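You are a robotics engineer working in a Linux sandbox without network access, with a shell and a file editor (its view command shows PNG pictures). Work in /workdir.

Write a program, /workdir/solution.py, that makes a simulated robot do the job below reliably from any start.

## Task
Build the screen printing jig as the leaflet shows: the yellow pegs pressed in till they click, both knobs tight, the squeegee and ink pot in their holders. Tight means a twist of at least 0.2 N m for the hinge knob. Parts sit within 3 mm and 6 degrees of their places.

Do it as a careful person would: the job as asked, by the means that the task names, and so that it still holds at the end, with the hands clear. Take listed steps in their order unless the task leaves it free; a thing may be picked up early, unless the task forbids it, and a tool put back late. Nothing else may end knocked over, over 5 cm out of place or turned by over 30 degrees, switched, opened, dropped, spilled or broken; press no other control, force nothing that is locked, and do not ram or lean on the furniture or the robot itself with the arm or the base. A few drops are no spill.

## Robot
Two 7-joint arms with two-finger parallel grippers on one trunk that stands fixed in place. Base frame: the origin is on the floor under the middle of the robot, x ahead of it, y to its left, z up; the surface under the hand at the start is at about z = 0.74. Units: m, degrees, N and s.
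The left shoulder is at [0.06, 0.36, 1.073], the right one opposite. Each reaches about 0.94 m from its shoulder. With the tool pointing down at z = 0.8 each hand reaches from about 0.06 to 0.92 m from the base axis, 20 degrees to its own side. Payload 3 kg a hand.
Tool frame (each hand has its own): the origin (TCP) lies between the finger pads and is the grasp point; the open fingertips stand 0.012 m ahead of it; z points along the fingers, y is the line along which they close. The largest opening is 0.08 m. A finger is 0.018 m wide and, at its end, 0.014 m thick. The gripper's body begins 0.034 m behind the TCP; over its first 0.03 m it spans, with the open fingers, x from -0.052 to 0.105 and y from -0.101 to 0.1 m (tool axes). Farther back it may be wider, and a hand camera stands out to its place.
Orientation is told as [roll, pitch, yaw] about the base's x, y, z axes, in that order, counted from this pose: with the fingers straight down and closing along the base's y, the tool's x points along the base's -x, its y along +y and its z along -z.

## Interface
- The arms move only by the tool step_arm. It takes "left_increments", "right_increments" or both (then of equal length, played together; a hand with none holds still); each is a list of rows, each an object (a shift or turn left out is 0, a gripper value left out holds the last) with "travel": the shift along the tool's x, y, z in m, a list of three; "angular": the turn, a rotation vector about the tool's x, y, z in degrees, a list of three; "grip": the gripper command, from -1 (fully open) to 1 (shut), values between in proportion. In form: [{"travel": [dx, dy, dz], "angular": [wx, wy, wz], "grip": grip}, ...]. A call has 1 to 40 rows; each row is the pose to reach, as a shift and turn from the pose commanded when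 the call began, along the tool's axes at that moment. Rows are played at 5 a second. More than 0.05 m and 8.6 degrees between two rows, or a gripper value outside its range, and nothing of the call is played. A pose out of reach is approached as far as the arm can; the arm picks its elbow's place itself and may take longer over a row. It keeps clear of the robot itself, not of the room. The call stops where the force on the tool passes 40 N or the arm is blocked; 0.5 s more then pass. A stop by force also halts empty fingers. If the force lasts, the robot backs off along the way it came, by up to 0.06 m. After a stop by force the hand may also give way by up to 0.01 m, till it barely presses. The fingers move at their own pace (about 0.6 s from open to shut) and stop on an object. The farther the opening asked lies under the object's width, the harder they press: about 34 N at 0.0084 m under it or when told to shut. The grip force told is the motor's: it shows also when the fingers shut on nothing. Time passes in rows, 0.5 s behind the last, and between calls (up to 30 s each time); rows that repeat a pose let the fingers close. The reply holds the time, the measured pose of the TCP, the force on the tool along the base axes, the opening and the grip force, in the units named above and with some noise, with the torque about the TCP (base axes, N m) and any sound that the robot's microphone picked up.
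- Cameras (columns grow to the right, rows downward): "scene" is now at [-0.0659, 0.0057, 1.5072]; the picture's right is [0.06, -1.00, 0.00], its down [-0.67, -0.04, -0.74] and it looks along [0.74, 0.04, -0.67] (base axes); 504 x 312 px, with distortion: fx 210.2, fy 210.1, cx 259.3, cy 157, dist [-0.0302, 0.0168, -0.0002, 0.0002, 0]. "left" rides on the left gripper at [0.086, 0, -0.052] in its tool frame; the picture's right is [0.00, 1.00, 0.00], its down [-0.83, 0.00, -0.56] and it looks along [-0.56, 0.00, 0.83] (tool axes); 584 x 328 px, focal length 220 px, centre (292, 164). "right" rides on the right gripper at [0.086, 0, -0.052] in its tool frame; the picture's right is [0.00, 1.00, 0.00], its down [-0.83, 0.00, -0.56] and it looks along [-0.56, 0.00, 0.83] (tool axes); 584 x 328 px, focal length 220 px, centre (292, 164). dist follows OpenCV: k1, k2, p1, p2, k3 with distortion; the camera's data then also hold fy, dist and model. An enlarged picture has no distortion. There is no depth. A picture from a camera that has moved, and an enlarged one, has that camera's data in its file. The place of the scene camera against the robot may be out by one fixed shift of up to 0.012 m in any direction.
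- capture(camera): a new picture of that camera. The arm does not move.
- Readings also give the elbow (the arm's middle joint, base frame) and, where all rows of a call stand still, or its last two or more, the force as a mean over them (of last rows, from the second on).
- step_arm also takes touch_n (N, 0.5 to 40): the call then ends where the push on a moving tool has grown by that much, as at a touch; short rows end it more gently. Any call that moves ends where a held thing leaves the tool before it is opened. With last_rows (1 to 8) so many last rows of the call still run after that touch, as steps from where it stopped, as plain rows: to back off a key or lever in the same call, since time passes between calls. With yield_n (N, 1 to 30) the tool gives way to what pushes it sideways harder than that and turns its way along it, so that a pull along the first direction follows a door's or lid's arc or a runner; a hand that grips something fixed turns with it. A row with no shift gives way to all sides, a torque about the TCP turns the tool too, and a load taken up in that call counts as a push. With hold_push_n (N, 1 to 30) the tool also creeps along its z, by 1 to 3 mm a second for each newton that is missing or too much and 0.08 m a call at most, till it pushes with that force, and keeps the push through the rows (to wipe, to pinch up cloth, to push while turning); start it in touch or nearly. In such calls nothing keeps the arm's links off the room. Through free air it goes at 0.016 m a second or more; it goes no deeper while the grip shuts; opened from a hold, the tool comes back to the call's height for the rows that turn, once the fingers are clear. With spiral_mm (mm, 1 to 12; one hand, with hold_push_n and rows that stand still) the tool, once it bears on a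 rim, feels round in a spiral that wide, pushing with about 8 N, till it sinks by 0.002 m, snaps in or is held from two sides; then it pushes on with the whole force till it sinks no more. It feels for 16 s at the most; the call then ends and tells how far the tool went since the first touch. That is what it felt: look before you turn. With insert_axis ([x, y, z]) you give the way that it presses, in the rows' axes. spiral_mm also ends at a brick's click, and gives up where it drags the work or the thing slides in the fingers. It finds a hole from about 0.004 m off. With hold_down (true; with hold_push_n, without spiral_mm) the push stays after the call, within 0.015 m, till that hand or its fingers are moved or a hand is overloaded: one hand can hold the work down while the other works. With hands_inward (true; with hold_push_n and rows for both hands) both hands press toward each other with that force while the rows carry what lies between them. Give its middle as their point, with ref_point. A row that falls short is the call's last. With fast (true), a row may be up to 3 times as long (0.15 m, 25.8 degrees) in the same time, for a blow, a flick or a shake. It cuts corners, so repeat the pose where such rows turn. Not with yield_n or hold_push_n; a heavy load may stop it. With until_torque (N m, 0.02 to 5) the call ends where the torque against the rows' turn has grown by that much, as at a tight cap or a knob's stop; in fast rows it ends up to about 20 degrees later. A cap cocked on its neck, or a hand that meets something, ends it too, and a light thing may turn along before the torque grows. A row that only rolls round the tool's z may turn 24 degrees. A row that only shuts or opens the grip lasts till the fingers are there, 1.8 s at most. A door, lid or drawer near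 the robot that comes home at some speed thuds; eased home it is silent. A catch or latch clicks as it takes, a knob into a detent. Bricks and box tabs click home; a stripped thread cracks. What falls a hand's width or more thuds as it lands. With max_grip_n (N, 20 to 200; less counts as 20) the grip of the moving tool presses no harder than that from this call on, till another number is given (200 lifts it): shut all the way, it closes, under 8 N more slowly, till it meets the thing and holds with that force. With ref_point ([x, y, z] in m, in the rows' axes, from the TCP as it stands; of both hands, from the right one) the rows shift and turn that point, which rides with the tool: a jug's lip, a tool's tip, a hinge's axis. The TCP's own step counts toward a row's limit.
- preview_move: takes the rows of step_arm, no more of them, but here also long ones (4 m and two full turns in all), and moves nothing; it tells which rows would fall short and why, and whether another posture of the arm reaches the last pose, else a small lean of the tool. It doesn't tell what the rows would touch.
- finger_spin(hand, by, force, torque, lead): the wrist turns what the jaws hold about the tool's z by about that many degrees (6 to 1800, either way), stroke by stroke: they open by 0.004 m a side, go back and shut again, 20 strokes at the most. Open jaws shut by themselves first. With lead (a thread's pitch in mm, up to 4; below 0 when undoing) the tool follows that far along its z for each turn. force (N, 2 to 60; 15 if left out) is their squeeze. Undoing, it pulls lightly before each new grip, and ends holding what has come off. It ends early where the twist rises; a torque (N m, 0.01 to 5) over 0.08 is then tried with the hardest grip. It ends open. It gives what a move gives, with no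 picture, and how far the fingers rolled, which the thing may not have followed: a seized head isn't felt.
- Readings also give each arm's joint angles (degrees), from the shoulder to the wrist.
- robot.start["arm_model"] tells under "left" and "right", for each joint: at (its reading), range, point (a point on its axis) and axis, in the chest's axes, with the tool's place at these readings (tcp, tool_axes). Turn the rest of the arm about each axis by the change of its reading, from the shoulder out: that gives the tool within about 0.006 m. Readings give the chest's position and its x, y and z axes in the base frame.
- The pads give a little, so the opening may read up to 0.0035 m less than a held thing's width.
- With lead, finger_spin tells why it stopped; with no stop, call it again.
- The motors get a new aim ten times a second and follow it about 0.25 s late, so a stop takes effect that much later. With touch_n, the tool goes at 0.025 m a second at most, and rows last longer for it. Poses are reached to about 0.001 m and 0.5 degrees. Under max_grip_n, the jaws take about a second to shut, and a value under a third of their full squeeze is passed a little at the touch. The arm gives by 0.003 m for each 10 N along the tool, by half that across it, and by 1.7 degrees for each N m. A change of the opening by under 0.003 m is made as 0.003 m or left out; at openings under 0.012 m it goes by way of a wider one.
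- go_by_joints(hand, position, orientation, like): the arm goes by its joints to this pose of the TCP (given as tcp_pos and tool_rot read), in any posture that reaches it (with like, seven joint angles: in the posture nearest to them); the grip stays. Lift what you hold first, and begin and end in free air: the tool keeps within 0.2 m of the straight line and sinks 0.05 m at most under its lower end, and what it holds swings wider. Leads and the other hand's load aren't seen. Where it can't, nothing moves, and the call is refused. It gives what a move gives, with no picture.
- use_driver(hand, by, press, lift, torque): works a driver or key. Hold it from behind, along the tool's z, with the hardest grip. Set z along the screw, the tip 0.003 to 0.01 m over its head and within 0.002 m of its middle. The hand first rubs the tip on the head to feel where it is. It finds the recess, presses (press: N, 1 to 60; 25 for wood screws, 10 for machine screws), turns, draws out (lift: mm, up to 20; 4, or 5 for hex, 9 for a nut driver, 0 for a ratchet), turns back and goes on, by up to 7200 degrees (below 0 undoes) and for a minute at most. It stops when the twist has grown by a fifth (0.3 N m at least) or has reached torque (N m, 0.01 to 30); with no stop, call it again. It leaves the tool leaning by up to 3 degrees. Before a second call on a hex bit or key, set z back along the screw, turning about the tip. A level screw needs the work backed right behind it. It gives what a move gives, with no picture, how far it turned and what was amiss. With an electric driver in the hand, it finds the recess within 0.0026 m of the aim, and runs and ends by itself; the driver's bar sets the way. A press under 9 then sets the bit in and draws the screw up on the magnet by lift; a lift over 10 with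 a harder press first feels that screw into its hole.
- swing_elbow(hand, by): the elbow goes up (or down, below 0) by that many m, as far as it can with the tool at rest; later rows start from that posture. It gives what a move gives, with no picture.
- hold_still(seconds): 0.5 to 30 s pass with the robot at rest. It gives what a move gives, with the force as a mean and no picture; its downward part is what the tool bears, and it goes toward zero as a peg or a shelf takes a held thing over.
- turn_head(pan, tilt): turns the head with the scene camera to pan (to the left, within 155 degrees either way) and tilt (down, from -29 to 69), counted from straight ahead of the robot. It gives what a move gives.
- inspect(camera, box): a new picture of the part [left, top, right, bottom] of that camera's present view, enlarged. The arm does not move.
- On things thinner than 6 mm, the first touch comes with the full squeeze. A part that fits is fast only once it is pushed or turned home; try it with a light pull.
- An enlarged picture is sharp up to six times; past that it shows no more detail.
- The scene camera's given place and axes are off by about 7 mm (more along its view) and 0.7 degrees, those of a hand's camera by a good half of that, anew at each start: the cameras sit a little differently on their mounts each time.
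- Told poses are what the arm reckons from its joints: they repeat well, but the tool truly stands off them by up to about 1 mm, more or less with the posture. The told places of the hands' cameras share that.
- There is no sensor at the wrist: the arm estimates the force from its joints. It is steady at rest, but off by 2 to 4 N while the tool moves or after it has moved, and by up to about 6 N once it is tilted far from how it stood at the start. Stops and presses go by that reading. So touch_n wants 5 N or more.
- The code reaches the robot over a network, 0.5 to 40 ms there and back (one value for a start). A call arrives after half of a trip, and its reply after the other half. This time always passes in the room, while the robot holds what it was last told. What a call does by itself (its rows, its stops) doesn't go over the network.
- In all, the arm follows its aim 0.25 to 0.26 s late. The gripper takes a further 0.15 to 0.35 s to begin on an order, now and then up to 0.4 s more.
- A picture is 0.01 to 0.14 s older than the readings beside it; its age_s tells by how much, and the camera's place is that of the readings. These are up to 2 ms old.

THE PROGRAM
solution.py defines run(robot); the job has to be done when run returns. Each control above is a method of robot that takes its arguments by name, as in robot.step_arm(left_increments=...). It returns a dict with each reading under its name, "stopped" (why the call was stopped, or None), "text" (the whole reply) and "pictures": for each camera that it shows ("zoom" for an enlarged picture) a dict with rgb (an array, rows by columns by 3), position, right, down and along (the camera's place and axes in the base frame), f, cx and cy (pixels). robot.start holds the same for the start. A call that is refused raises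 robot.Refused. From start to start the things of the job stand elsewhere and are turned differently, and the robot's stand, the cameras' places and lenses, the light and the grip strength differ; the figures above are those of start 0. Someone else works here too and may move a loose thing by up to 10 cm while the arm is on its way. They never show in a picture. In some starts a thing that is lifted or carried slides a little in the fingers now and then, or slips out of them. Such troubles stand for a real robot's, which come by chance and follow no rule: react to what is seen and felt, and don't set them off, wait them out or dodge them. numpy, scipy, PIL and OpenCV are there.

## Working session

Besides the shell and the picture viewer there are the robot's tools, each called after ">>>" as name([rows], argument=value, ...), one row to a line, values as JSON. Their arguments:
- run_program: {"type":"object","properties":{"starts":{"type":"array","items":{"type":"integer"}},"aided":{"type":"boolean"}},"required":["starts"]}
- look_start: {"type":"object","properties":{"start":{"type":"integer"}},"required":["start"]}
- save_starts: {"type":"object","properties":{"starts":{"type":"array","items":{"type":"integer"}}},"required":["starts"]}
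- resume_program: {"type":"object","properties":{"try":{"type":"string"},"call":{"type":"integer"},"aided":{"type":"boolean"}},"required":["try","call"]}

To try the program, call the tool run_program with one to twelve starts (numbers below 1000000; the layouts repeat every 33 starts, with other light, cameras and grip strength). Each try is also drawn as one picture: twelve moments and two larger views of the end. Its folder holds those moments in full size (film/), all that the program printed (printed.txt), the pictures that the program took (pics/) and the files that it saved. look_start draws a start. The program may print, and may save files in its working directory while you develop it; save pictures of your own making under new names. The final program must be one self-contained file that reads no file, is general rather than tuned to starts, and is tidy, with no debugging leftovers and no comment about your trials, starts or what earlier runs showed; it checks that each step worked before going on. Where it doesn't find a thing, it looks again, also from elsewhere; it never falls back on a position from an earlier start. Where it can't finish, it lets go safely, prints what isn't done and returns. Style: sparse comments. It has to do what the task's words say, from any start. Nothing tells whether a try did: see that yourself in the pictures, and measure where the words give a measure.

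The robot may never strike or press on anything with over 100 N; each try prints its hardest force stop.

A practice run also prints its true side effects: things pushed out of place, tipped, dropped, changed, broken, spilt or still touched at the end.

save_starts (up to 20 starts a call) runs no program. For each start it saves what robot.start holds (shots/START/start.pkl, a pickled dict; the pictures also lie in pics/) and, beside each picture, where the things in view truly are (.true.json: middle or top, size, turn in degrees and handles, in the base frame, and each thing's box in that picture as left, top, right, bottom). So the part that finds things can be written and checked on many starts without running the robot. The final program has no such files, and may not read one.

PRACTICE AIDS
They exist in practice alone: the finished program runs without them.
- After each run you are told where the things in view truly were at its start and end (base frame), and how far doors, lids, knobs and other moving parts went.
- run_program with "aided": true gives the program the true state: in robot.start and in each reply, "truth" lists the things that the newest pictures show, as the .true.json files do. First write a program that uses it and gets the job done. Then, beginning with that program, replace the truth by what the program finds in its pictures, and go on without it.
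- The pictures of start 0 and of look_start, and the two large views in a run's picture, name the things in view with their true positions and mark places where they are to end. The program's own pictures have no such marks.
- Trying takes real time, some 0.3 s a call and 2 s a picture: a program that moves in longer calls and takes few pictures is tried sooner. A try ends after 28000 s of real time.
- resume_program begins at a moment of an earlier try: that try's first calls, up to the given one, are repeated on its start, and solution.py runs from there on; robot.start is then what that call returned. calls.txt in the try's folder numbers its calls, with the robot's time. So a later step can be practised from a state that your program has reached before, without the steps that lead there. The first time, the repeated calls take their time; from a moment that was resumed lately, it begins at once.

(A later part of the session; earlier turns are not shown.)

```bash
cd /workdir; cat src/20_vision.py
```

```text
# ---------------------------------------------------------------- pictures

def camera_pose(picture):
    axes = np.c_[picture["right"], picture["down"], picture["along"]]
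    return Pose(picture["position"], Rotation.from_matrix(axes).as_matrix())


def stitch(tiles):
    """One picture, with its focal length and centre, from a grid of parts that were each exposed on their own."""
    first = tiles[0][0]
    f, centre = first["f"], np.array([first["cx"], first["cy"]])
    h, w = first["rgb"].shape[:2]
    whole = np.zeros((h * len(tiles), w * len(tiles), 3), np.float32)
    for j, row in enumerate(tiles):
        for i, tile in enumerate(row):
            k = tile["f"] / f
            shift = [tile["cx"], tile["cy"]] + k * ([i * w, j * h] - centre)
            part = cv2.warpAffine(np.float32(tile["rgb"]), np.c_[k * np.eye(2), shift], (w, h),
                                  flags=cv2.WARP_INVERSE_MAP | cv2.INTER_LINEAR, borderMode=cv2.BORDER_REPLICATE)
            rows, columns = slice(j * h, j * h + h), slice(i * w, i * w + w)
            seams = [(whole[rows, i * w - 1], part[:, 0])] * (i > 0) + [(whole[j * h - 1, columns], part[0])] * (j > 0)
            gain = np.median(np.vstack([(a + 1) / (b + 1) for a, b in seams]), axis=0) if seams else 1
            whole[rows, columns] = part * gain
    return whole, f, centre


def sample(image, pixels):
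    """Values of an image at pixels (rows by columns by 2), 0 outside it."""
    pixels = np.clip(pixels, -9, 9999).astype(np.float32)
    return cv2.remap(image, pixels[..., 0], pixels[..., 1], cv2.INTER_LINEAR)


class View:
    """A picture of a hand camera."""

    def __init__(self, tiles, arm):
        rgb, self.f, self.centre = stitch(tiles)
        self.rgb = np.uint8(np.clip(rgb * (125 / np.median(rgb[::4, ::4].mean(2))) ** 0.5, 0, 255))
        self.size = np.array(rgb.shape[1::-1])
        self.arm, self.told = arm, camera_pose(tiles[0][0])
        self.fingers = Thing(fingers(round(arm.width, 4)), arm.pose)
        self.lab = cv2.GaussianBlur(cv2.cvtColor(self.rgb / np.float32(255), cv2.COLOR_RGB2Lab), (0, 0), 0.8)
        self.cache = {}

    @property
    def pose(self):
        return self.told @ self.arm.lens_error

    def project(self, points):
        seen = (points - self.pose.p) @ self.pose.R
        return self.centre + self.f * seen[..., :2] / np.maximum(seen[..., 2:], 0.005)

    def ground(self, pixels, z):
        """The points at height z that the pixels show."""
        rays = np.c_[(pixels - self.centre) / self.f, np.ones(len(pixels))] @ self.pose.R.T
        return self.pose.p + rays * (z - self.pose.p[2]) / np.minimum(rays[:, 2:], -0.01)

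    def scale(self, point):
        """Pixels to the metre at a point."""
        return self.f / max((point - self.pose.p) @ self.pose.R[:, 2], 0.03)

    def shows(self, points, others=()):
        pixels = self.project(points)
        seen = ((pixels > 3) & (pixels < self.size - 4)).all(1)
        for other in (self.fingers, *others):
            back = other.pose.inv()
            seen[seen] = ~other.kind.shape.hides(back @ points[seen], back @ self.pose.p, 0.8 * MM * (other is self.fingers))
        return seen

    def directions(self, blur):
        """Edge direction (as a doubled angle) and strength, spread over about `blur` pixels, and the map's stride."""
        level = int(np.clip(round(np.log2(max(blur, 1))), 0, 5))
        if level not in self.cache:
            stride = 2 ** max(level - 1, 0)
            if level == 0:
                gx, gy = (cv2.Sobel(self.lab, -1, *order, scale=1 / 8) for order in ((1, 0), (0, 1)))
                xx, yy, xy = (gx * gx).sum(2), (gy * gy).sum(2), (gx * gy).sum(2)
                field = np.dstack([xx - yy, 2 * xy]) / (xx + yy + 3)[..., None]
            else:
                field = cv2.GaussianBlur(self.directions(1)[0], (0, 0), 0.8 * 2 ** level)[::stride, ::stride]
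                field = field * np.float32(max(1, 0.45 * 2 ** level))
                field /= np.maximum(norm(field), 1)[..., None]
            self.cache[level] = np.ascontiguousarray(field), stride
        return self.cache[level]

    def colour(self, colour):
        """How well each pixel fits a colour, 0 to 255."""
        if ("colour", colour) not in self.cache:
            if "hsv" not in self.cache:
                rgb = cv2.GaussianBlur(self.rgb, (0, 0), 1) * np.float32(self.arm.balance / 255)
                self.cache["hsv"] = np.float16(cv2.cvtColor(rgb, cv2.COLOR_RGB2HSV))
            hue, saturation, value = np.float32(self.cache["hsv"]).transpose(2, 0, 1)
            middle, spread, saturations, values = COLOURS[colour]
            fit = ramp(np.abs(wrap(hue - middle)), 1.5 * spread, spread)
            for level, (low, high) in ((saturation, saturations), (value, values)):
                fit *= ramp(level, low - 0.08, low) * ramp(level, high + 0.08, high)
            self.cache["colour", colour] = np.uint8(255 * fit)
        return self.cache["colour", colour]


COLOURS = {  # hue, its spread, range of saturation, range of value
    YELLOW: (50, 6, (0.6, 1), (0.35, 2)),
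    RED: (0, 8, (0.6, 1), (0.25, 2)),
    ORANGE: (23, 6, (0.58, 1), (0.4, 2)),
    BRASS: (40, 4, (0.62, 1), (0.18, 2)),
    STEEL: (0, 180, (0, 0.14), (0.3, 2)),
    BLACK: (0, 180, (0, 0.3), (0, 0.3)),
    DARK: (0, 180, (0, 1), (0, 0.33)),
    WHITE: (0, 180, (0, 0.14), (0.72, 2)),
    BLUE: (222, 16, (0.45, 1), (0.15, 2)),
    GREEN: (130, 22, (0.4, 1), (0.12, 2)),
    PURPLE: (268, 16, (0.35, 1), (0.2, 2)),
    TEAL: (184, 12, (0.5, 1), (0.2, 2)),
    WOOD: (33, 6, (0.28, 0.58), (0.3, 2)),
}


class Sighting:
    """The edge points and coloured spots of a thing that one view shows."""

    def __init__(self, view, kind, pose, others=(), most=None, whole=False):
        self.view = view
        eye = pose.inv() @ view.pose.p
        points, tangents, weights = kind.shape.outline(eye, most)
        spots, colours = kind.shape.patches(eye, pose.R[2])
        seen = np.ones(len(points) + len(spots), bool) if whole else view.shows(pose @ np.vstack([points, spots]), others)
        edge, spot = seen[:len(points)], seen[len(points):]
        self.points, self.tangents, self.weights = points[edge], tangents[edge], weights[edge]
        self.spots, self.colours = spots[spot], colours[spot]
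        self.share = self.weights.sum() / max(weights.sum(), 1e-9)

    def trace(self, pose):
        """The edge points' pixels and their unit normals."""
        pixels = self.view.project(pose @ self.points)
        along = unit(self.view.project(pose @ (self.points + 1e-4 * self.tangents)) - pixels)
        return pixels, along[..., ::-1] * (-1, 1)

    def edge_score(self, pixels, normals, blur):
        field, stride = self.view.directions(blur)
        found = sample(field, pixels / stride)
        x, y = normals[..., 0], normals[..., 1]
        return (found[..., 0] * (x * x - y * y) + found[..., 1] * 2 * x * y) @ self.weights / self.weights.sum()

    def colour_score(self, pixels):
        shares = [sample(self.view.colour(colour), pixels[:, self.colours == colour]).mean(1) / 255
                  for colour in set(self.colours)]
        return np.mean(shares, axis=0) if shares else np.full(len(pixels), 0.5)

    def match(self, pose, reach):
        """The picture's edges within reach (pixels) of the outline: pixels, normals and weights."""
        pixels, normals = self.trace(pose)
        steps = np.arange(-np.ceil(reach) - 2, np.ceil(reach) + 3)
        line = pixels[:, None] + steps[:, None] * normals[:, None]
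        along = normals[:, None, ::-1] * (-1.5, 1.5)
        profile = sum(sample(self.view.lab, np.clip(line + k * along, 0, self.view.size - 1)) for k in (-1, 0, 1)) / 3
        slope = norm(profile[:, 2:] - profile[:, :-2])
        before, here, after, steps = slope[:, :-2], slope[:, 1:-1], slope[:, 2:], steps[2:-2]
        merit = np.sqrt(here) * (here >= np.maximum(before, after)) * np.exp(-(steps / reach) ** 2)
        best = np.arange(len(merit)), merit.argmax(1)
        bend = np.minimum(before[best] - 2 * here[best] + after[best], -1e-6)
        offset = steps[best[1]] + np.clip((before[best] - after[best]) / (2 * bend), -0.5, 0.5)
        return pixels + offset[:, None] * normals, normals, self.weights * ramp(here[best], 1.5, 6) * (merit[best] > 0)


def sightings(views, kind, pose, others, most=None):
    middle = pose @ kind.middle
    near = [other for other in others if norm(other.middle - middle) < other.kind.radius + kind.radius + 0.03]
    seen = [Sighting(view, kind, pose, near, most) for view in views]
    return [s for s in seen if len(s.points) >= 8 and s.share > 0.15]


def jiggle(views, kind, pose, spread, tolerance, others=(), rounds=5):
    """Random search for the pose that suits the views best. The spread is a 6 by 6 matrix (m, degrees)."""
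    random = np.random.default_rng(0)
    seen = sightings(views, kind, pose, others, 150)
    if not seen:
        return pose
    middle, mean, root = pose @ kind.middle, np.zeros(6), spread
    inverse = np.linalg.pinv(spread)
    for _ in range(rounds):
        steps = np.vstack([mean, mean + random.standard_normal((200, 6)) @ root])
        poses = pose.turned(from_rotvec(steps[:, 3:]), middle).moved(steps[:, :3])
        score = -0.002 * ((steps @ inverse) ** 2).sum(1)
        for s in seen:
            edges = s.edge_score(*s.trace(poses), tolerance * s.view.scale(middle))
            score += (edges + 0.5 * s.colour_score(s.view.project(poses @ s.spots))) * s.share / len(seen)
        order = np.argsort(-score)
        elite = steps[order[:16]]
        root = np.linalg.cholesky(np.cov(elite.T) + 0.15 * root.T @ root + 1e-14 * np.eye(6)).T
        mean = elite[:8].mean(0)
    return poses[order[0]]


def spread_of(shift, tilt, spin, axes=np.eye(3)):
    """A spread of shifts (mm) and turns (degrees) along the given axes."""
    spread = np.zeros((6, 6))
    spread[:3, :3] = (axes * np.multiply(shift, MM)).T
    spread[3:, 3:] = (axes * [*np.broadcast_to(tilt, 2), spin]).T
    return spread


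def adjust(kind, pose, matches, expected, spread, softness, arms=()):
    """Least squares fit of the pose, and of the given arms' camera errors, to matched edges."""
    middle = pose @ kind.middle
    count = 6 + 6 * len(arms) + 3 * len(matches)
    prior, offset = np.zeros((count, count)), np.zeros(count)
    prior[:6, :6] = np.linalg.inv(spread.T @ spread)
    offset[:6] = np.r_[middle - expected @ kind.middle, rotvec(pose.R @ expected.R.T)]
    for i, arm in enumerate(arms):
        own = slice(6 + 6 * i, 12 + 6 * i)
        prior[own, own] = np.diag(np.repeat([4 * MM, 0.5], 3) ** -2.0)
        offset[own] = np.r_[arm.lens_error.p, rotvec(arm.lens_error.R)]
    blocks = []
    for i, (sighting, (pixels, normals, weights)) in enumerate(matches):
        view, points = sighting.view, pose @ sighting.points
        seen = view.pose.inv() @ points
        slope = np.c_[normals, -(normals * seen[:, :2]).sum(1) / seen[:, 2]] * view.f / seen[:, 2:]
        world = slope @ view.pose.R.T
        J = np.zeros((len(points), count))
        J[:, :6] = np.c_[world, np.radians(np.cross(points - middle, world))]
        if view.arm in arms:
            J[:, 6 + 6 * arms.index(view.arm):][:, :6] = -np.c_[slope, np.radians(np.cross(seen, slope))]
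        # Each view may be out a little, most of all in its distance.
        own = slice(count - 3 * i - 3, count - 3 * i)
        ray = middle - view.pose.p
        J[:, own] = world
        prior[own, own] = np.linalg.inv((0.5 * MM) ** 2 * np.eye(3) + np.outer(ray, ray) * (0.2 * MM / kind.radius) ** 2)
        soft = max(softness * view.scale(middle), 0.6)
        blocks.append((J, ((view.project(points) - pixels) * normals).sum(1), weights / soft ** 2, np.full(len(J), soft)))
    J, error, weights, soft = (np.concatenate(column) for column in zip(*blocks))
    step = np.zeros(count)
    for k in range(8):
        w = weights / (1 + ((error + J @ step) / soft / (1 + 3 * (k == 0))) ** 2)
        step = -np.linalg.solve(J.T @ (J * w[:, None]) + prior, J.T @ (w * error) + prior @ offset)
    for i, arm in enumerate(arms):
        arm.lens_error = arm.lens_error @ Pose(step[6 + 6 * i:9 + 6 * i], from_rotvec(step[9 + 6 * i:12 + 6 * i]))
    return pose.turned(from_rotvec(step[3:6]), middle).moved(step[:3])


def refine(views, kind, pose, spread, others=(), expected=None, reaches=(2.5, 1.5, 1.0)):
    """The thing whose outline lies on the views' edges, starting from a pose."""
    expected = pose if expected is None else expected
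    for reach in np.multiply(reaches, MM):
        matches = [(s, s.match(pose, max(reach * s.view.scale(pose @ kind.middle), 1.5)))
                   for s in sightings(views, kind, pose, others)]
        if matches:
            pose = adjust(kind, pose, matches, expected, spread, 0.3 * reach)
    return rate(views, kind, pose, others)


def spill(view, kind, pose):
    """How much of a vivid kind's colour shows right around its outline."""
    vivid = kind.colours & {YELLOW, RED, ORANGE, GREEN}
    if not vivid:
        return 0.0
    scale = view.scale(pose @ kind.middle) * MM
    corner = view.project(pose @ kind.corners).min(0) - 6 * scale
    cells = np.ones((int(2 * kind.radius / MM + 14) * 2,) * 2, np.uint8)
    for hull in kind.shape.hulls():
        cv2.fillConvexPoly(cells, cv2.convexHull(np.int32(2 * (view.project(pose @ hull) - corner) / scale)), 0)
    away = cv2.distanceTransform(cells, cv2.DIST_L2, 3) / 2
    ring = np.argwhere((away > 2) & (away < 4))[:, ::-1] * scale / 2 + corner
    return sample(view.colour(min(vivid)), ring[None]).mean() / 255 if len(ring) else 0.0


def rate(views, kind, pose, others=()):
    """A thing at the pose, with how well (score, 0 to 1) and by how many edges (evidence) the views bear it out."""
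    scores, shares, evidence = [], [], 0.0
    for s in sightings(views, kind, pose, others):
        slack = max(0.6 * MM * s.view.scale(pose @ kind.middle), 1.0)
        pixels, normals, weights = s.match(pose, 2.5 * slack)
        error = ((pixels - s.trace(pose)[0]) * normals).sum(1) / slack
        shifts = grid(*[np.linspace(-1.2, 1.2, 5)] * 2, 0)[:, :2]
        near = (weights / (1 + (error - shifts @ normals.T) ** 4)).sum(1).max() / s.weights.sum()
        colours = s.colour_score(s.view.project(pose @ s.spots)[None])[0]
        scores.append(near * (0.4 + 0.6 * colours) * (1 - min(3 * spill(s.view, kind, pose), 0.5)))
        shares.append(s.share)
        evidence += (scores[-1] - 0.35) * s.weights.sum()
    return Thing(kind, pose, np.dot(scores, shares) / max(sum(shares), 0.3), evidence)


def guesses(view, kind, level, allowed):
    """Likely poses of a kind that lies at about the given height, the best first."""
    stride = max(int(kind.tolerance * view.scale(view.ground(view.size[None] / 2, level)[0])), 1)
    gate = np.max([view.colour(colour)[::stride, ::stride] for colour in kind.colours], axis=0)
    pixels = np.argwhere(cv2.blur(gate, (5, 5)) > 90)[:, ::-1] * stride
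    if kind.radius < 0.05:
        field, coarse = view.directions(1)
        busy = cv2.blur(norm(field[::2, ::2]), (6 * stride, 6 * stride))
        pixels = pixels[busy[pixels[:, 1] // 2, pixels[:, 0] // 2] > 0.05]
    spots = view.ground(pixels, level)
    pixels, spots = pixels[allowed(spots)], spots[allowed(spots)]
    cells = np.floor(spots[:, :2] / max(0.08, 2 * kind.radius)) @ (1000, 1)
    found = []
    for cell in np.unique(cells):
        here = pixels[cells == cell][:8000]
        for lie in kind.lies if len(here) > 5 else ():
            period = kind.period if abs(lie[2, 2]) > 0.5 else 360 if kind.period == 0 or kind is SQUEEGEE else 180
            yaws = np.arange(0, max(period, 1), 15 if kind.radius < 0.03 else 7.5 if kind.radius < 0.1 else 5)
            height = level - ((kind.corners - kind.middle) @ lie[2]).min()
            centre = view.ground(here.mean(0)[None], height)[0]
            shifts = (here - here.mean(0))[:, None]
            scores, turns = np.zeros((len(yaws), len(here))), turn(Z, yaws) @ lie
            for score, R in zip(scores, turns):
                pose = Pose(centre - R @ kind.middle, R)
                s = Sighting(view, kind, pose, most=120, whole=True)
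                if len(s.points):
                    outline, normals = s.trace(pose)
                    colours = s.colour_score(view.project(pose @ s.spots) + shifts)
                    score[:] = s.edge_score(outline + shifts, normals, stride) * (0.3 + 0.7 * colours)
            for _ in range(5):
                j, i = np.unravel_index(scores.argmax(), scores.shape)
                if scores[j, i] > 0.1:
                    middle = view.ground(here[i:i + 1], height)[0]
                    found.append((scores[j, i], Pose(middle - turns[j] @ kind.middle, turns[j])))
                scores[np.ix_(np.abs(wrap(yaws - yaws[j], max(period, 1))) < 50, norm(here - here[i]) < 8 * stride)] = 0
    return [pose for _, pose in sorted(found, key=lambda f: -f[0])]


def settle(views, first, kind, pose, others):
    """Turns a guess from the first view into a fitted thing."""
    tolerance = kind.tolerance
    ray = unit(pose @ kind.middle - first.pose.p)
    spread = spread_of(tolerance / MM, 8 if kind.radius < 0.08 else 2, 5)
    spread[2, :3] = 7 * MM * ray
    pose = jiggle(views, kind, pose, spread, 1.5 * tolerance, others)
    pose = jiggle(views, kind, pose, spread * 0.4, 0.6 * tolerance, others)
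    return refine(views, kind, pose, spread_of(5, 10, 10), others)


def locate(views, kind, pose, spread, others=()):
    """The thing that the views show within a spread of a pose."""
    tolerance = max(np.abs(spread[:3]).max() / 2, 1.5 * MM)
    rough = jiggle(views, kind, pose, spread, tolerance, others)
    rough = jiggle(views, kind, rough, spread * 0.3, tolerance * 0.3, others)
    return refine(views, kind, rough, spread, others)


def find(views, kind, count, level, allowed, others, hints=()):
    """Up to count things of a kind that the views show, apart from the others."""
    def apart(pose, things):
        return all(thing.kind.shape.holds(thing.pose.inv() @ (pose @ kind.core), -MM).mean() < 0.25 for thing in things)

    def best():
        chosen = []
        for thing in sorted(tried, key=lambda t: -t.evidence):
            low = thing.corners[:, 2].min() - level
            if len(chosen) < count and thing.score > 0.48 and -0.02 < low < 0.03 and apart(thing.pose, others + chosen):
                chosen.append(thing)
        return chosen

    def sure():
        return [thing for thing in best() if thing.score > 0.7]

    tried = [refine(views, kind, hint, spread_of(5, 10, 10), others) for hint in hints]
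    parts = [thing for thing in others if thing.kind in PARTS]
    for view in views:
        budget = 5 + 2 * count
        for guess in guesses(view, kind, level, allowed) if len(sure()) < count else ():
            if budget and (len(sure()) < count or budget > 3) and apart(guess, parts + sure()):
                budget -= 1
                tried.append(settle(views, view, kind, guess, others))
    for thing in best():
        for roll in kind.twins:
            twin = thing.pose.turned(turn(thing.pose.R[:, 0], roll), thing.middle)
            tried.append(refine(views, kind, twin, spread_of(5, 10, 10), others))
    DEBUG[:] = tried
    return best()


def balance(views):
    """Gains that make the views' greys grey."""
    pixels = np.float32(np.vstack([view.rgb[::4, ::4].reshape(-1, 3) for view in views]))
    top = pixels.max(1)
    greys = pixels[(pixels.min(1) > 0.7 * top) & (top > 60) & (top < 220)]
    return 1 / np.median(greys / greys.mean(1, keepdims=True), axis=0)


def calibrate(views, pose, doubt):
    """Finds the base, whose height is known within the doubt (mm), and how each hand camera sits on its mount."""
    arms = list({view.arm.side: view.arm for view in views}.values())
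    matches = []
    for view in views:
        own = jiggle([view], BASE, pose, spread_of(5, 0.5, 1.5), 4 * MM)
        own = jiggle([view], BASE, own, spread_of(2, 0.5, 0.5), 1.5 * MM)
        own = refine([view], BASE, own, spread_of(5, 1, 2))
        if own.score > 0.4:
            matches += [(s, s.match(own.pose, 2)) for s in sightings([view], BASE, own.pose, ())]
    if any(sum(s.view.arm is arm for s, _ in matches) < 3 for arm in arms):
        raise Setback("the base is not seen well enough")
    level = flat(*pose.p, heading(pose.R[:, 0]))
    for softness in (5, 2, 0.5, 0.3):
        pose = adjust(BASE, pose, matches, level, spread_of((20, 20, doubt), 0.05, 5), softness * MM, arms)
    return pose

DEBUG=[]
```

```bash
cd /workdir; cat src/30_arm.py src/40_plan.py
```

```text
# ---------------------------------------------------------------- arms

DOWN = np.diag([-1.0, 1.0, -1.0])
LENS = np.array([0.086, 0, -0.052])
GAZE = unit([-0.43, 0, 0.9])  # middle of the part of a hand camera's view that the fingers leave free
ARM_LENGTH = 0.712


def tool_axes(yaw, lean=(0, 0)):
    """Fingers down, leant by a level rotation vector, then turned by yaw (degrees)."""
    return turn(Z, yaw) @ from_rotvec([*lean, 0]) @ DOWN


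def tool_yaw(R):
    return np.degrees(np.arctan2(-R[..., 1, 0] - R[..., 0, 1], R[..., 1, 1] - R[..., 0, 0]))


class Link:
    """The robot and its latest readings."""

    def __init__(self, robot):
        self.robot, self.state = robot, dict(robot.start)

    def call(self, name, **arguments):
        try:
            reply = getattr(self.robot, name)(**arguments)
        except self.robot.Refused as refusal:
            raise Setback(f"{name} was refused: {refusal}")
        self.state.update(reply)
        return reply


class Load:
    """A part in the fingers: its kind, its pose in the tool's frame and the opening that it reads."""

    def __init__(self, kind, pose, width):
        self.kind, self.pose, self.width = kind, pose, width


class Arm:
    def __init__(self, link, side):
        self.link, self.side = link, side
        self.sign = 1 if side == "left" else -1
        self.shoulder = np.array(link.state["chest position"]) + [0.06, 0.36 * self.sign, 0]
        self.aim, self.load = self.pose, None
        picture = link.robot.start["pictures"][side]
        self.mount = self.pose.inv() @ camera_pose(picture)
        self.focal, self.centre = picture["f"], np.array([picture["cx"], picture["cy"]])
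        self.frame = np.array(picture["rgb"].shape[1::-1])
        self.lens_error, self.balance = Pose(), np.ones(3)

    def read(self, name):
        return np.array(self.link.state[f"{self.side}_{name}"], float)

    @property
    def pose(self):
        R = Rotation.from_euler("xyz", self.read("tool_rot"), degrees=True).as_matrix()
        return Pose(self.read("tcp_pos"), R @ DOWN)

    @property
    def width(self):
        return float(self.read("grip_width"))

    @property
    def held(self):
        return Thing(self.load.kind, self.pose @ self.load.pose)

    def stretch(self, pose):
        """Distance from the shoulder to the wrist."""
        z = pose.R[..., 2]
        d = pose.p - 0.207 * z - self.shoulder
        along = (d * z).sum(-1)
        across = np.sqrt(np.maximum((d * d).sum(-1) - along ** 2, 0))
        return np.hypot(along, across - 0.088)

    def bearing(self, p):
        return heading(p - self.shoulder)

    def twist(self, pose):
        """How far the last joint is from the middle of its range."""
        return wrap(tool_yaw(pose.R) - self.bearing(pose.p) + 45 * self.sign)

    def effort(self, poses, steepest=47):
        """How awkward tool poses are: 0 for an easy one, infinite for one that can't be had."""
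        tilt, stretch, twist = angle(poses.R[..., 2], -Z), self.stretch(poses), np.abs(self.twist(poses))
        cost = (tilt / 32) ** 2 + 1.5 * ramp(stretch, 0.68, ARM_LENGTH) ** 2 + 0.7 * ramp(twist, 110, 155) + twist / 2000
        return np.where((tilt < steepest) & (stretch < ARM_LENGTH - 0.003) & (twist < 155), cost, np.inf)

    def within_reach(self, pose, length=ARM_LENGTH):
        inward = unit((self.shoulder - pose.p) * [1, 1, 0])
        for _ in range(4):
            pose = pose.moved(inward * max(self.stretch(pose) - length, 0))
        return pose

    def path(self, poses, step, swing=7.5):
        """Poses in small steps through the given ones, turning the way the wrist allows."""
        def coordinates(pose):
            yaw = tool_yaw(pose.R)
            lean = rotvec(turn(Z, -yaw) @ pose.R @ DOWN)[:2]
            return np.r_[pose.p, self.twist(pose) + self.bearing(pose.p) - 45 * self.sign, lean]

        out = []
        for a, b in zip(poses, poses[1:]):
            length = max(self.stretch(a), self.stretch(b), ARM_LENGTH)
            start = coordinates(a)
            d = coordinates(b) - start
            n = int(np.ceil(max(norm(d[:3]) / step, norm(d[3:]) / swing, 1e-3)))
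            for c in start + np.outer(np.arange(1, n + 1) / n, d):
                out.append(self.within_reach(Pose(c[:3], tool_axes(c[3], c[4:])), length))
        return out

    def rows(self, poses):
        rows, last = [], np.zeros(3)
        for pose in poses:
            change = self.aim.inv() @ pose
            v = rotvec(change.R)
            last = min((v, v - 360 * unit(v)), key=lambda w: norm(w - last))
            rows.append({"travel": change.p.tolist(), "angular": last.tolist()})
        return rows

    def step(self, rows, **options):
        reply = self.link.call("step_arm", **{self.side + "_increments": rows}, **options)
        self.hindered = bool(reply["stopped"]) or "out of reach" in reply["text"]
        if self.hindered or "hold_push_n" in options:
            self.aim = self.pose
        return reply

    def check_load(self):
        if self.load and self.width < self.load.width - 4 * MM:
            raise Setback(f"the {self.load.kind.name} slipped out")

    def follow(self, poses, opening=None, **options):
        """Plays the poses as rows. Returns whether the tool got through unhindered."""
        while poses:
            turns = [norm(rotvec(self.aim.R.T @ pose.R)) for pose in poses[:40]]
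            count = next((i for i, t in enumerate(turns) if t > 165), len(turns))
            part, poses = poses[:count], poses[count:]
            rows = self.rows(part)
            if opening is not None:
                rows[0]["grip"] = 1 - 2 * opening / WIDE_OPEN
            self.aim = part[-1]
            reply = self.step(rows, **options)
            if self.load and "left the tool" in reply["text"]:
                self.set_jaws(0)
            self.check_load()
            if self.hindered:
                return False
        return True

    def move(self, *targets, step=0.04, **options):
        poses = self.path([self.aim, *targets], step)
        return self.follow(poses + poses[-1:], **options)

    def feel(self, target, step=2 * MM, touch=7):
        """Goes slowly towards a pose till something is in the way. Returns whether nothing was."""
        return self.move(target, step=step, touch_n=touch)

    def rise(self, height, step=0.012):
        return self.move(self.within_reach(self.aim.raised(height)), step=step)

    def press(self, force, spiral=None):
        """Pushes straight down with a force, feeling round for a hole if told how far (mm)."""
        reply = self.step([{}] * 6, hold_push_n=force, spiral_mm=spiral or 1, insert_axis=(-self.aim.R[2]).tolist())
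        self.check_load()
        return reply["text"]

    def set_jaws(self, opening):
        self.step([{"grip": 1 - 2 * min(opening, WIDE_OPEN) / WIDE_OPEN}])

    def can_reach(self, *targets):
        poses = self.path([self.aim, *targets], 0.2, 25)
        rows = self.rows(poses)
        return "fall short" not in self.link.call("preview_move", **{self.side + "_increments": rows})["text"]

    def vantage(self, point, distance, side_on, slant):
        """A tool pose that shows the point from a side, at a slant from the vertical (degrees)."""
        R = tool_axes(self.bearing(point) - self.sign * side_on, (0, angle(GAZE, Z) - slant))
        return self.within_reach(Pose(point - R @ (LENS + distance * GAZE), R), ARM_LENGTH - 0.01)

    def look(self, points, tiles=1, margin=0.0):
        """An enlarged view that frames the points, pieced together from tiles by tiles pictures."""
        seen = (self.pose @ self.mount @ self.lens_error).inv() @ points
        pixels = self.centre + self.focal * seen[:, :2] / np.maximum(seen[:, 2:], 0.01)
        border = self.focal * margin / np.maximum(seen[:, 2:], 0.03)
        low, high = np.clip([(pixels - border).min(0), (pixels + border).max(0)], 0, self.frame)
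        size = self.frame * np.clip(((high - low) / self.frame).max(), tiles / 5, 1)
        corner = np.clip((low + high - size) / 2, 0, self.frame - size)
        corners = [[corner + size * (i, j) / tiles for i in range(tiles)] for j in range(tiles)]
        return View([[self.link.call("inspect", camera=self.side, box=[*c, *(c + size / tiles)])["pictures"]["zoom"]
                      for c in row] for row in corners], self)


# ---------------------------------------------------------------- planning

class Relief:
    """The height of everything on the table, a cell to the millimetre."""

    CORNER, CELLS = np.array([0.3, -0.85]), np.array([950, 1700])

    def __init__(self, things, table):
        hulls = [thing.pose @ hull for thing in things for hull in thing.kind.shape.hulls()]
        self.maps = {0: np.full(self.CELLS, table, np.float32)}
        for hull in sorted(hulls, key=lambda points: points[:, 2].max()):
            outline = cv2.convexHull(np.int32(np.round((hull[:, :2] - self.CORNER) / MM)[:, ::-1]))
            cv2.fillConvexPoly(self.maps[0], outline, hull[:, 2].max())

    def height(self, points, margin=0):
        """The height of the highest thing within a margin (mm) of each point."""
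        if margin not in self.maps:
            self.maps[margin] = cv2.dilate(self.maps[0], cv2.getStructuringElement(cv2.MORPH_ELLIPSE, (2 * margin + 1,) * 2))
        i, j = (np.clip(np.int32((points[..., k] - self.CORNER[k]) / MM + 0.5), 0, self.CELLS[k] - 1) for k in (0, 1))
        return self.maps[margin][i, j]

    def clearance(self, poses, points, margin):
        """For each pose, how far the points that ride with it stay above everything."""
        chunks = (poses[i:i + 200] @ points for i in range(0, len(poses), 200))
        return np.concatenate([np.zeros(0), *((at[..., 2] - self.height(at, margin)).min(1) for at in chunks)])

    def crowding(self, tools, width, gaps):
        """The cost of the hand's standing at each pose, infinite where the fingers can't open by the least gap."""
        cost, fit = np.full(len(tools), np.inf), np.arange(len(tools))
        tight = finger_points(width, gaps[0])
        for points, margin, room in ((tight[:60], 2, MM), (BODY_POINTS, 6, 2.5 * MM), (tight, 2, MM)):
            fit = fit[self.clearance(tools[fit], points, margin) > room]
        for k, gap in enumerate(gaps):
            cost[fit] = 0.5 * (len(gaps) - k)
            fit = fit[self.clearance(tools[fit], finger_points(width, min(gap + 2 * MM, (WIDE_OPEN - width) / 2)), 3) > MM]
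        cost[fit] = 0
        return cost

    def opening(self, tool, width):
        """The widest useful opening for a pinch."""
        free = (gap for gap in (8 * MM, 6 * MM, 4.5 * MM)
                if self.clearance(stack([tool]), finger_points(width, gap), 3)[0] > 0)
        return min(width + 2 * next(free, 3 * MM), WIDE_OPEN)


class Lazy:
    """Costs that begin as lower bounds and are worked out when they matter."""

    def __init__(self, bounds, exact=None):
        self.cost, self.exact = np.array(bounds, float), exact
        self.known = np.isinf(self.cost) | (exact is None)

    def work_out(self, index):
        index = index[~self.known[index]]
        if len(index):
            self.cost[index], self.known[index] = self.exact(index), True


def ranked(*terms, limit=np.inf):
    """Indices and their summed costs, the cheapest first."""
    spent = np.zeros(len(terms[0].cost))
    while True:
        total = spent + sum(term.cost for term in terms)
        order = np.argsort(total)[:100]
        order = order[total[order] < limit]
        if not len(order):
            return
        if all(term.known[order[0]] for term in terms):
            spent[order[0]] = np.inf
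            yield order[0], total[order[0]]
            continue
        for term in terms:
            term.work_out(order)
            order = order[np.isfinite(term.cost[order])]


def cheapest(*terms, limit=np.inf):
    return next(ranked(*terms, limit=limit), (None, np.inf))


class Grasps(Lazy):
    """The tool poses, in a kind's frame, that pinch it; they cost the more, the worse they hold."""

    def __init__(self, kind):
        found = [entry for pinch in kind.pinches for entry in self.of_pinch(kind, *pinch)]
        p, R, self.widths, cost = (np.concatenate(column) for column in zip(*found))
        self.kind, self.poses = kind, Pose(p, R)
        super().__init__(cost, self.apart_from_part)

    @staticmethod
    def of_pinch(kind, axis, middle, width, extra):
        width, shape, plane = width * MM, kind.shape, 1 - axis
        low, high = (corner * plane + middle * MM * axis for corner in (kind.corners.min(0), kind.corners.max(0)))
        patch = lattice(low + 0.3 * MM * plane, high - 0.3 * MM * plane, max(kind.radius / 30, MM))
        for face in (axis, -axis):
            patch = patch[shape.holds(patch + (width / 2 - 0.4 * MM) * face, 0) & ~shape.holds(patch + (width / 2 + MM) * face, 0)]
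        centre, half = (patch.max(0) + patch.min(0)) / 2, (np.ptp(patch, axis=0) / 2 + 7 * MM) * plane
        pitch = np.maximum(half / 9, 1.7 * MM)
        pads = centre + grid(*[d * np.arange(-(h // d), h // d + 1) for h, d in zip(half, pitch)])
        weight = np.array([-60, 0, 7]) * MM if kind is SCREEN else kind.core.mean(0)
        for roll in np.arange(0, 360, 7.5):
            z = turn(axis, roll) @ np.roll(axis, 1)
            x = np.cross(axis, z)
            dx, dz = ((patch @ v)[None] - (pads @ v)[:, None] for v in (x, z))
            covered = (np.abs(dx) < PAD_HALF) & (np.abs(dz) < PAD_HALF)
            share = covered / np.maximum(covered.sum(1, keepdims=True), 1)
            mx, mz = (share * dx).sum(1), (share * dz).sum(1)
            spread = np.sqrt((share * ((dx - mx[:, None]) ** 2 + (dz - mz[:, None]) ** 2)).sum(1))
            lever = pads + np.outer(mx, x) + np.outer(mz, z) - weight
            cost = (extra + 1.2 * ramp(spread / MM, 5, 1.5) ** 2 + 1.5 * ramp(np.abs(mz) / MM, 2, 8) ** 2
                    + 1.5 * ramp(np.abs(mx) / MM, 0, 9) ** 2 + (norm(lever * plane) / 0.03) ** 2 + (lever @ axis / 0.12) ** 2)
            good = (spread > 1.5 * MM) & (np.maximum(np.abs(mx), np.abs(mz)) < 7 * MM) & (cost < 5)
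            for flip in (1, -1):
                yield (pads[good] - PAD_MIDDLE * z, np.tile(np.c_[flip * x, flip * axis, z], (good.sum(), 1, 1)),
                       np.full(good.sum(), width), cost[good])

    def each_width(self, index, cost_of):
        cost = np.zeros(len(index))
        for width in np.unique(self.widths[index]):
            cost[self.widths[index] == width] = cost_of(self.widths[index] == width, width)
        return cost

    def apart_from_part(self, index):
        def cost_of(chosen, width):
            tools, shape = self.poses[index[chosen]], self.kind.shape
            touch = shape.holds(tools @ finger_points(width + 5 * MM, 0), 1.6 * MM).any(1)
            return np.where(touch | shape.holds(tools @ BODY_POINTS, 5 * MM).any(1), np.inf, 0)

        return self.cost[index] + self.each_width(index, cost_of)


grasps_of = lru_cache(maxsize=2)(Grasps)


class Access(Lazy):
    """What each grasp costs an arm at the best of several like poses of a part."""

    def __init__(self, arm, grasps, places, relief, gaps):
        self.grasps, self.places, self.relief, self.gaps = grasps, places, relief, gaps
        self.efforts = np.full((len(grasps.cost), len(places)), np.inf)
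        for k in range(len(places)):
            steep = np.flatnonzero(grasps.poses.R[:, :, 2] @ places.R[k, 2] < -0.65)
            tools = places[k] @ grasps.poses[steep]
            skew = np.abs(tools.R[:, 2, 1])
            self.efforts[steep, k] = np.where(skew < 0.5, arm.effort(tools) + 4 * skew ** 2, np.inf)
        super().__init__(self.efforts.min(1), self.with_crowding)

    def with_crowding(self, index):
        rows, columns = np.nonzero(np.isfinite(self.efforts[index]))
        tools = self.places[columns] @ self.grasps.poses[index[rows]]
        self.efforts[index[rows], columns] += self.grasps.each_width(
            index[rows], lambda chosen, width: self.relief.crowding(tools[chosen], width, self.gaps))
        return self.efforts[index].min(1)

    def place(self, index):
        return self.places[self.efforts[index].argmin()]


def hands_clash(others, width, own_width):
    """Which hands, at poses given in one hand's frame, come too near to that hand."""
    clash = np.zeros(len(others), bool)
    own, points = fingers(own_width, 3 * MM).shape, finger_points(width, 4 * MM)
    for shape, margin, cloud in ((own, 2.5, points[:60]), (own, 2.5, points), (BODY.shape, 4, points),
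                                 (own, 6, BODY_POINTS), (BODY.shape, 8, BODY_POINTS)):
        clash[~clash] = shape.holds(others[~clash] @ cloud, margin * MM).any(1)
    return clash


def beside(grasps, tool, own_width):
    """The cost of each grasp while another hand, at a pose in the part's frame, has the part."""
    def exact(index):
        return bounds[index] + grasps.each_width(
            index, lambda chosen, width: np.where(hands_clash(others[index[chosen]], width, own_width), np.inf, 0))

    others = tool.inv() @ grasps.poses
    between = angle(others.R[:, :, 2], Z)
    bounds = np.where(between > 85, 2 * ramp(between, 100, 180), np.inf)
    return Lazy(bounds, exact)


GAPS_TO_TAKE, GAPS_TO_LEAVE = (3 * MM, 5 * MM), (2.5 * MM,)
HANDOVER_COST, DETOUR_COST = 1.5, 3.0


class Plan:
    """How an arm takes a part, and whether it then seats it, hands it over or sets it down elsewhere."""

    def __init__(self, cost=np.inf, route=None, arm=None, access=None, index=None):
        self.cost, self.route, self.arm = cost, route, arm
        if np.isfinite(cost):
            self.place, self.grasp, self.width = access.place(index), access.grasps.poses[index], access.grasps.widths[index]


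def like_poses(thing):
    """The poses that a thing can't be told from; a round one's begin with its y level."""
    pose = thing.pose
    if thing.kind.period == 0 and abs(pose.R[2, 2]) < 0.9:
        pose = pose @ flat(0, 0, 0, heading(pose.R[2]))
        return pose @ spins([0, 180])
    return pose @ thing.kind.likenesses


def plan_for(thing, placings, relief, detour=True):
    """The cheapest way to get a thing to where the placings (an Access for each arm) lead."""
    grasps, plans = grasps_of(thing.kind), [Plan()]
    takings = {arm: Access(arm, grasps, like_poses(thing), relief, GAPS_TO_TAKE) for arm in placings}

    def offer(route, extra, arm, *terms):
        index, cost = cheapest(grasps, takings[arm], *terms, limit=min(plan.cost for plan in plans) - extra)
        plans.append(Plan(cost + extra, route, arm, takings[arm], index))

    for arm in placings:
        offer("seat", 0, arm, placings[arm])
    for arm, taker in zip(placings, list(placings)[::-1]):
        first = cheapest(grasps, takings[arm])[1] + HANDOVER_COST
        for index, cost in islice(ranked(grasps, placings[taker], limit=min(plan.cost for plan in plans) - first), 40):
            offer("hand over", cost + HANDOVER_COST, arm, beside(grasps, grasps.poses[index], grasps.widths[index]))
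    if detour:
        last = min(cheapest(grasps, placing)[1] for placing in placings.values())
        lying = abs(thing.pose.R[2, 2] - 1) > 0.5
        for arm in placings:
            offer("set down", DETOUR_COST + min(last, 9) + 3 * lying, arm)
    return min(plans, key=lambda plan: plan.cost)
```

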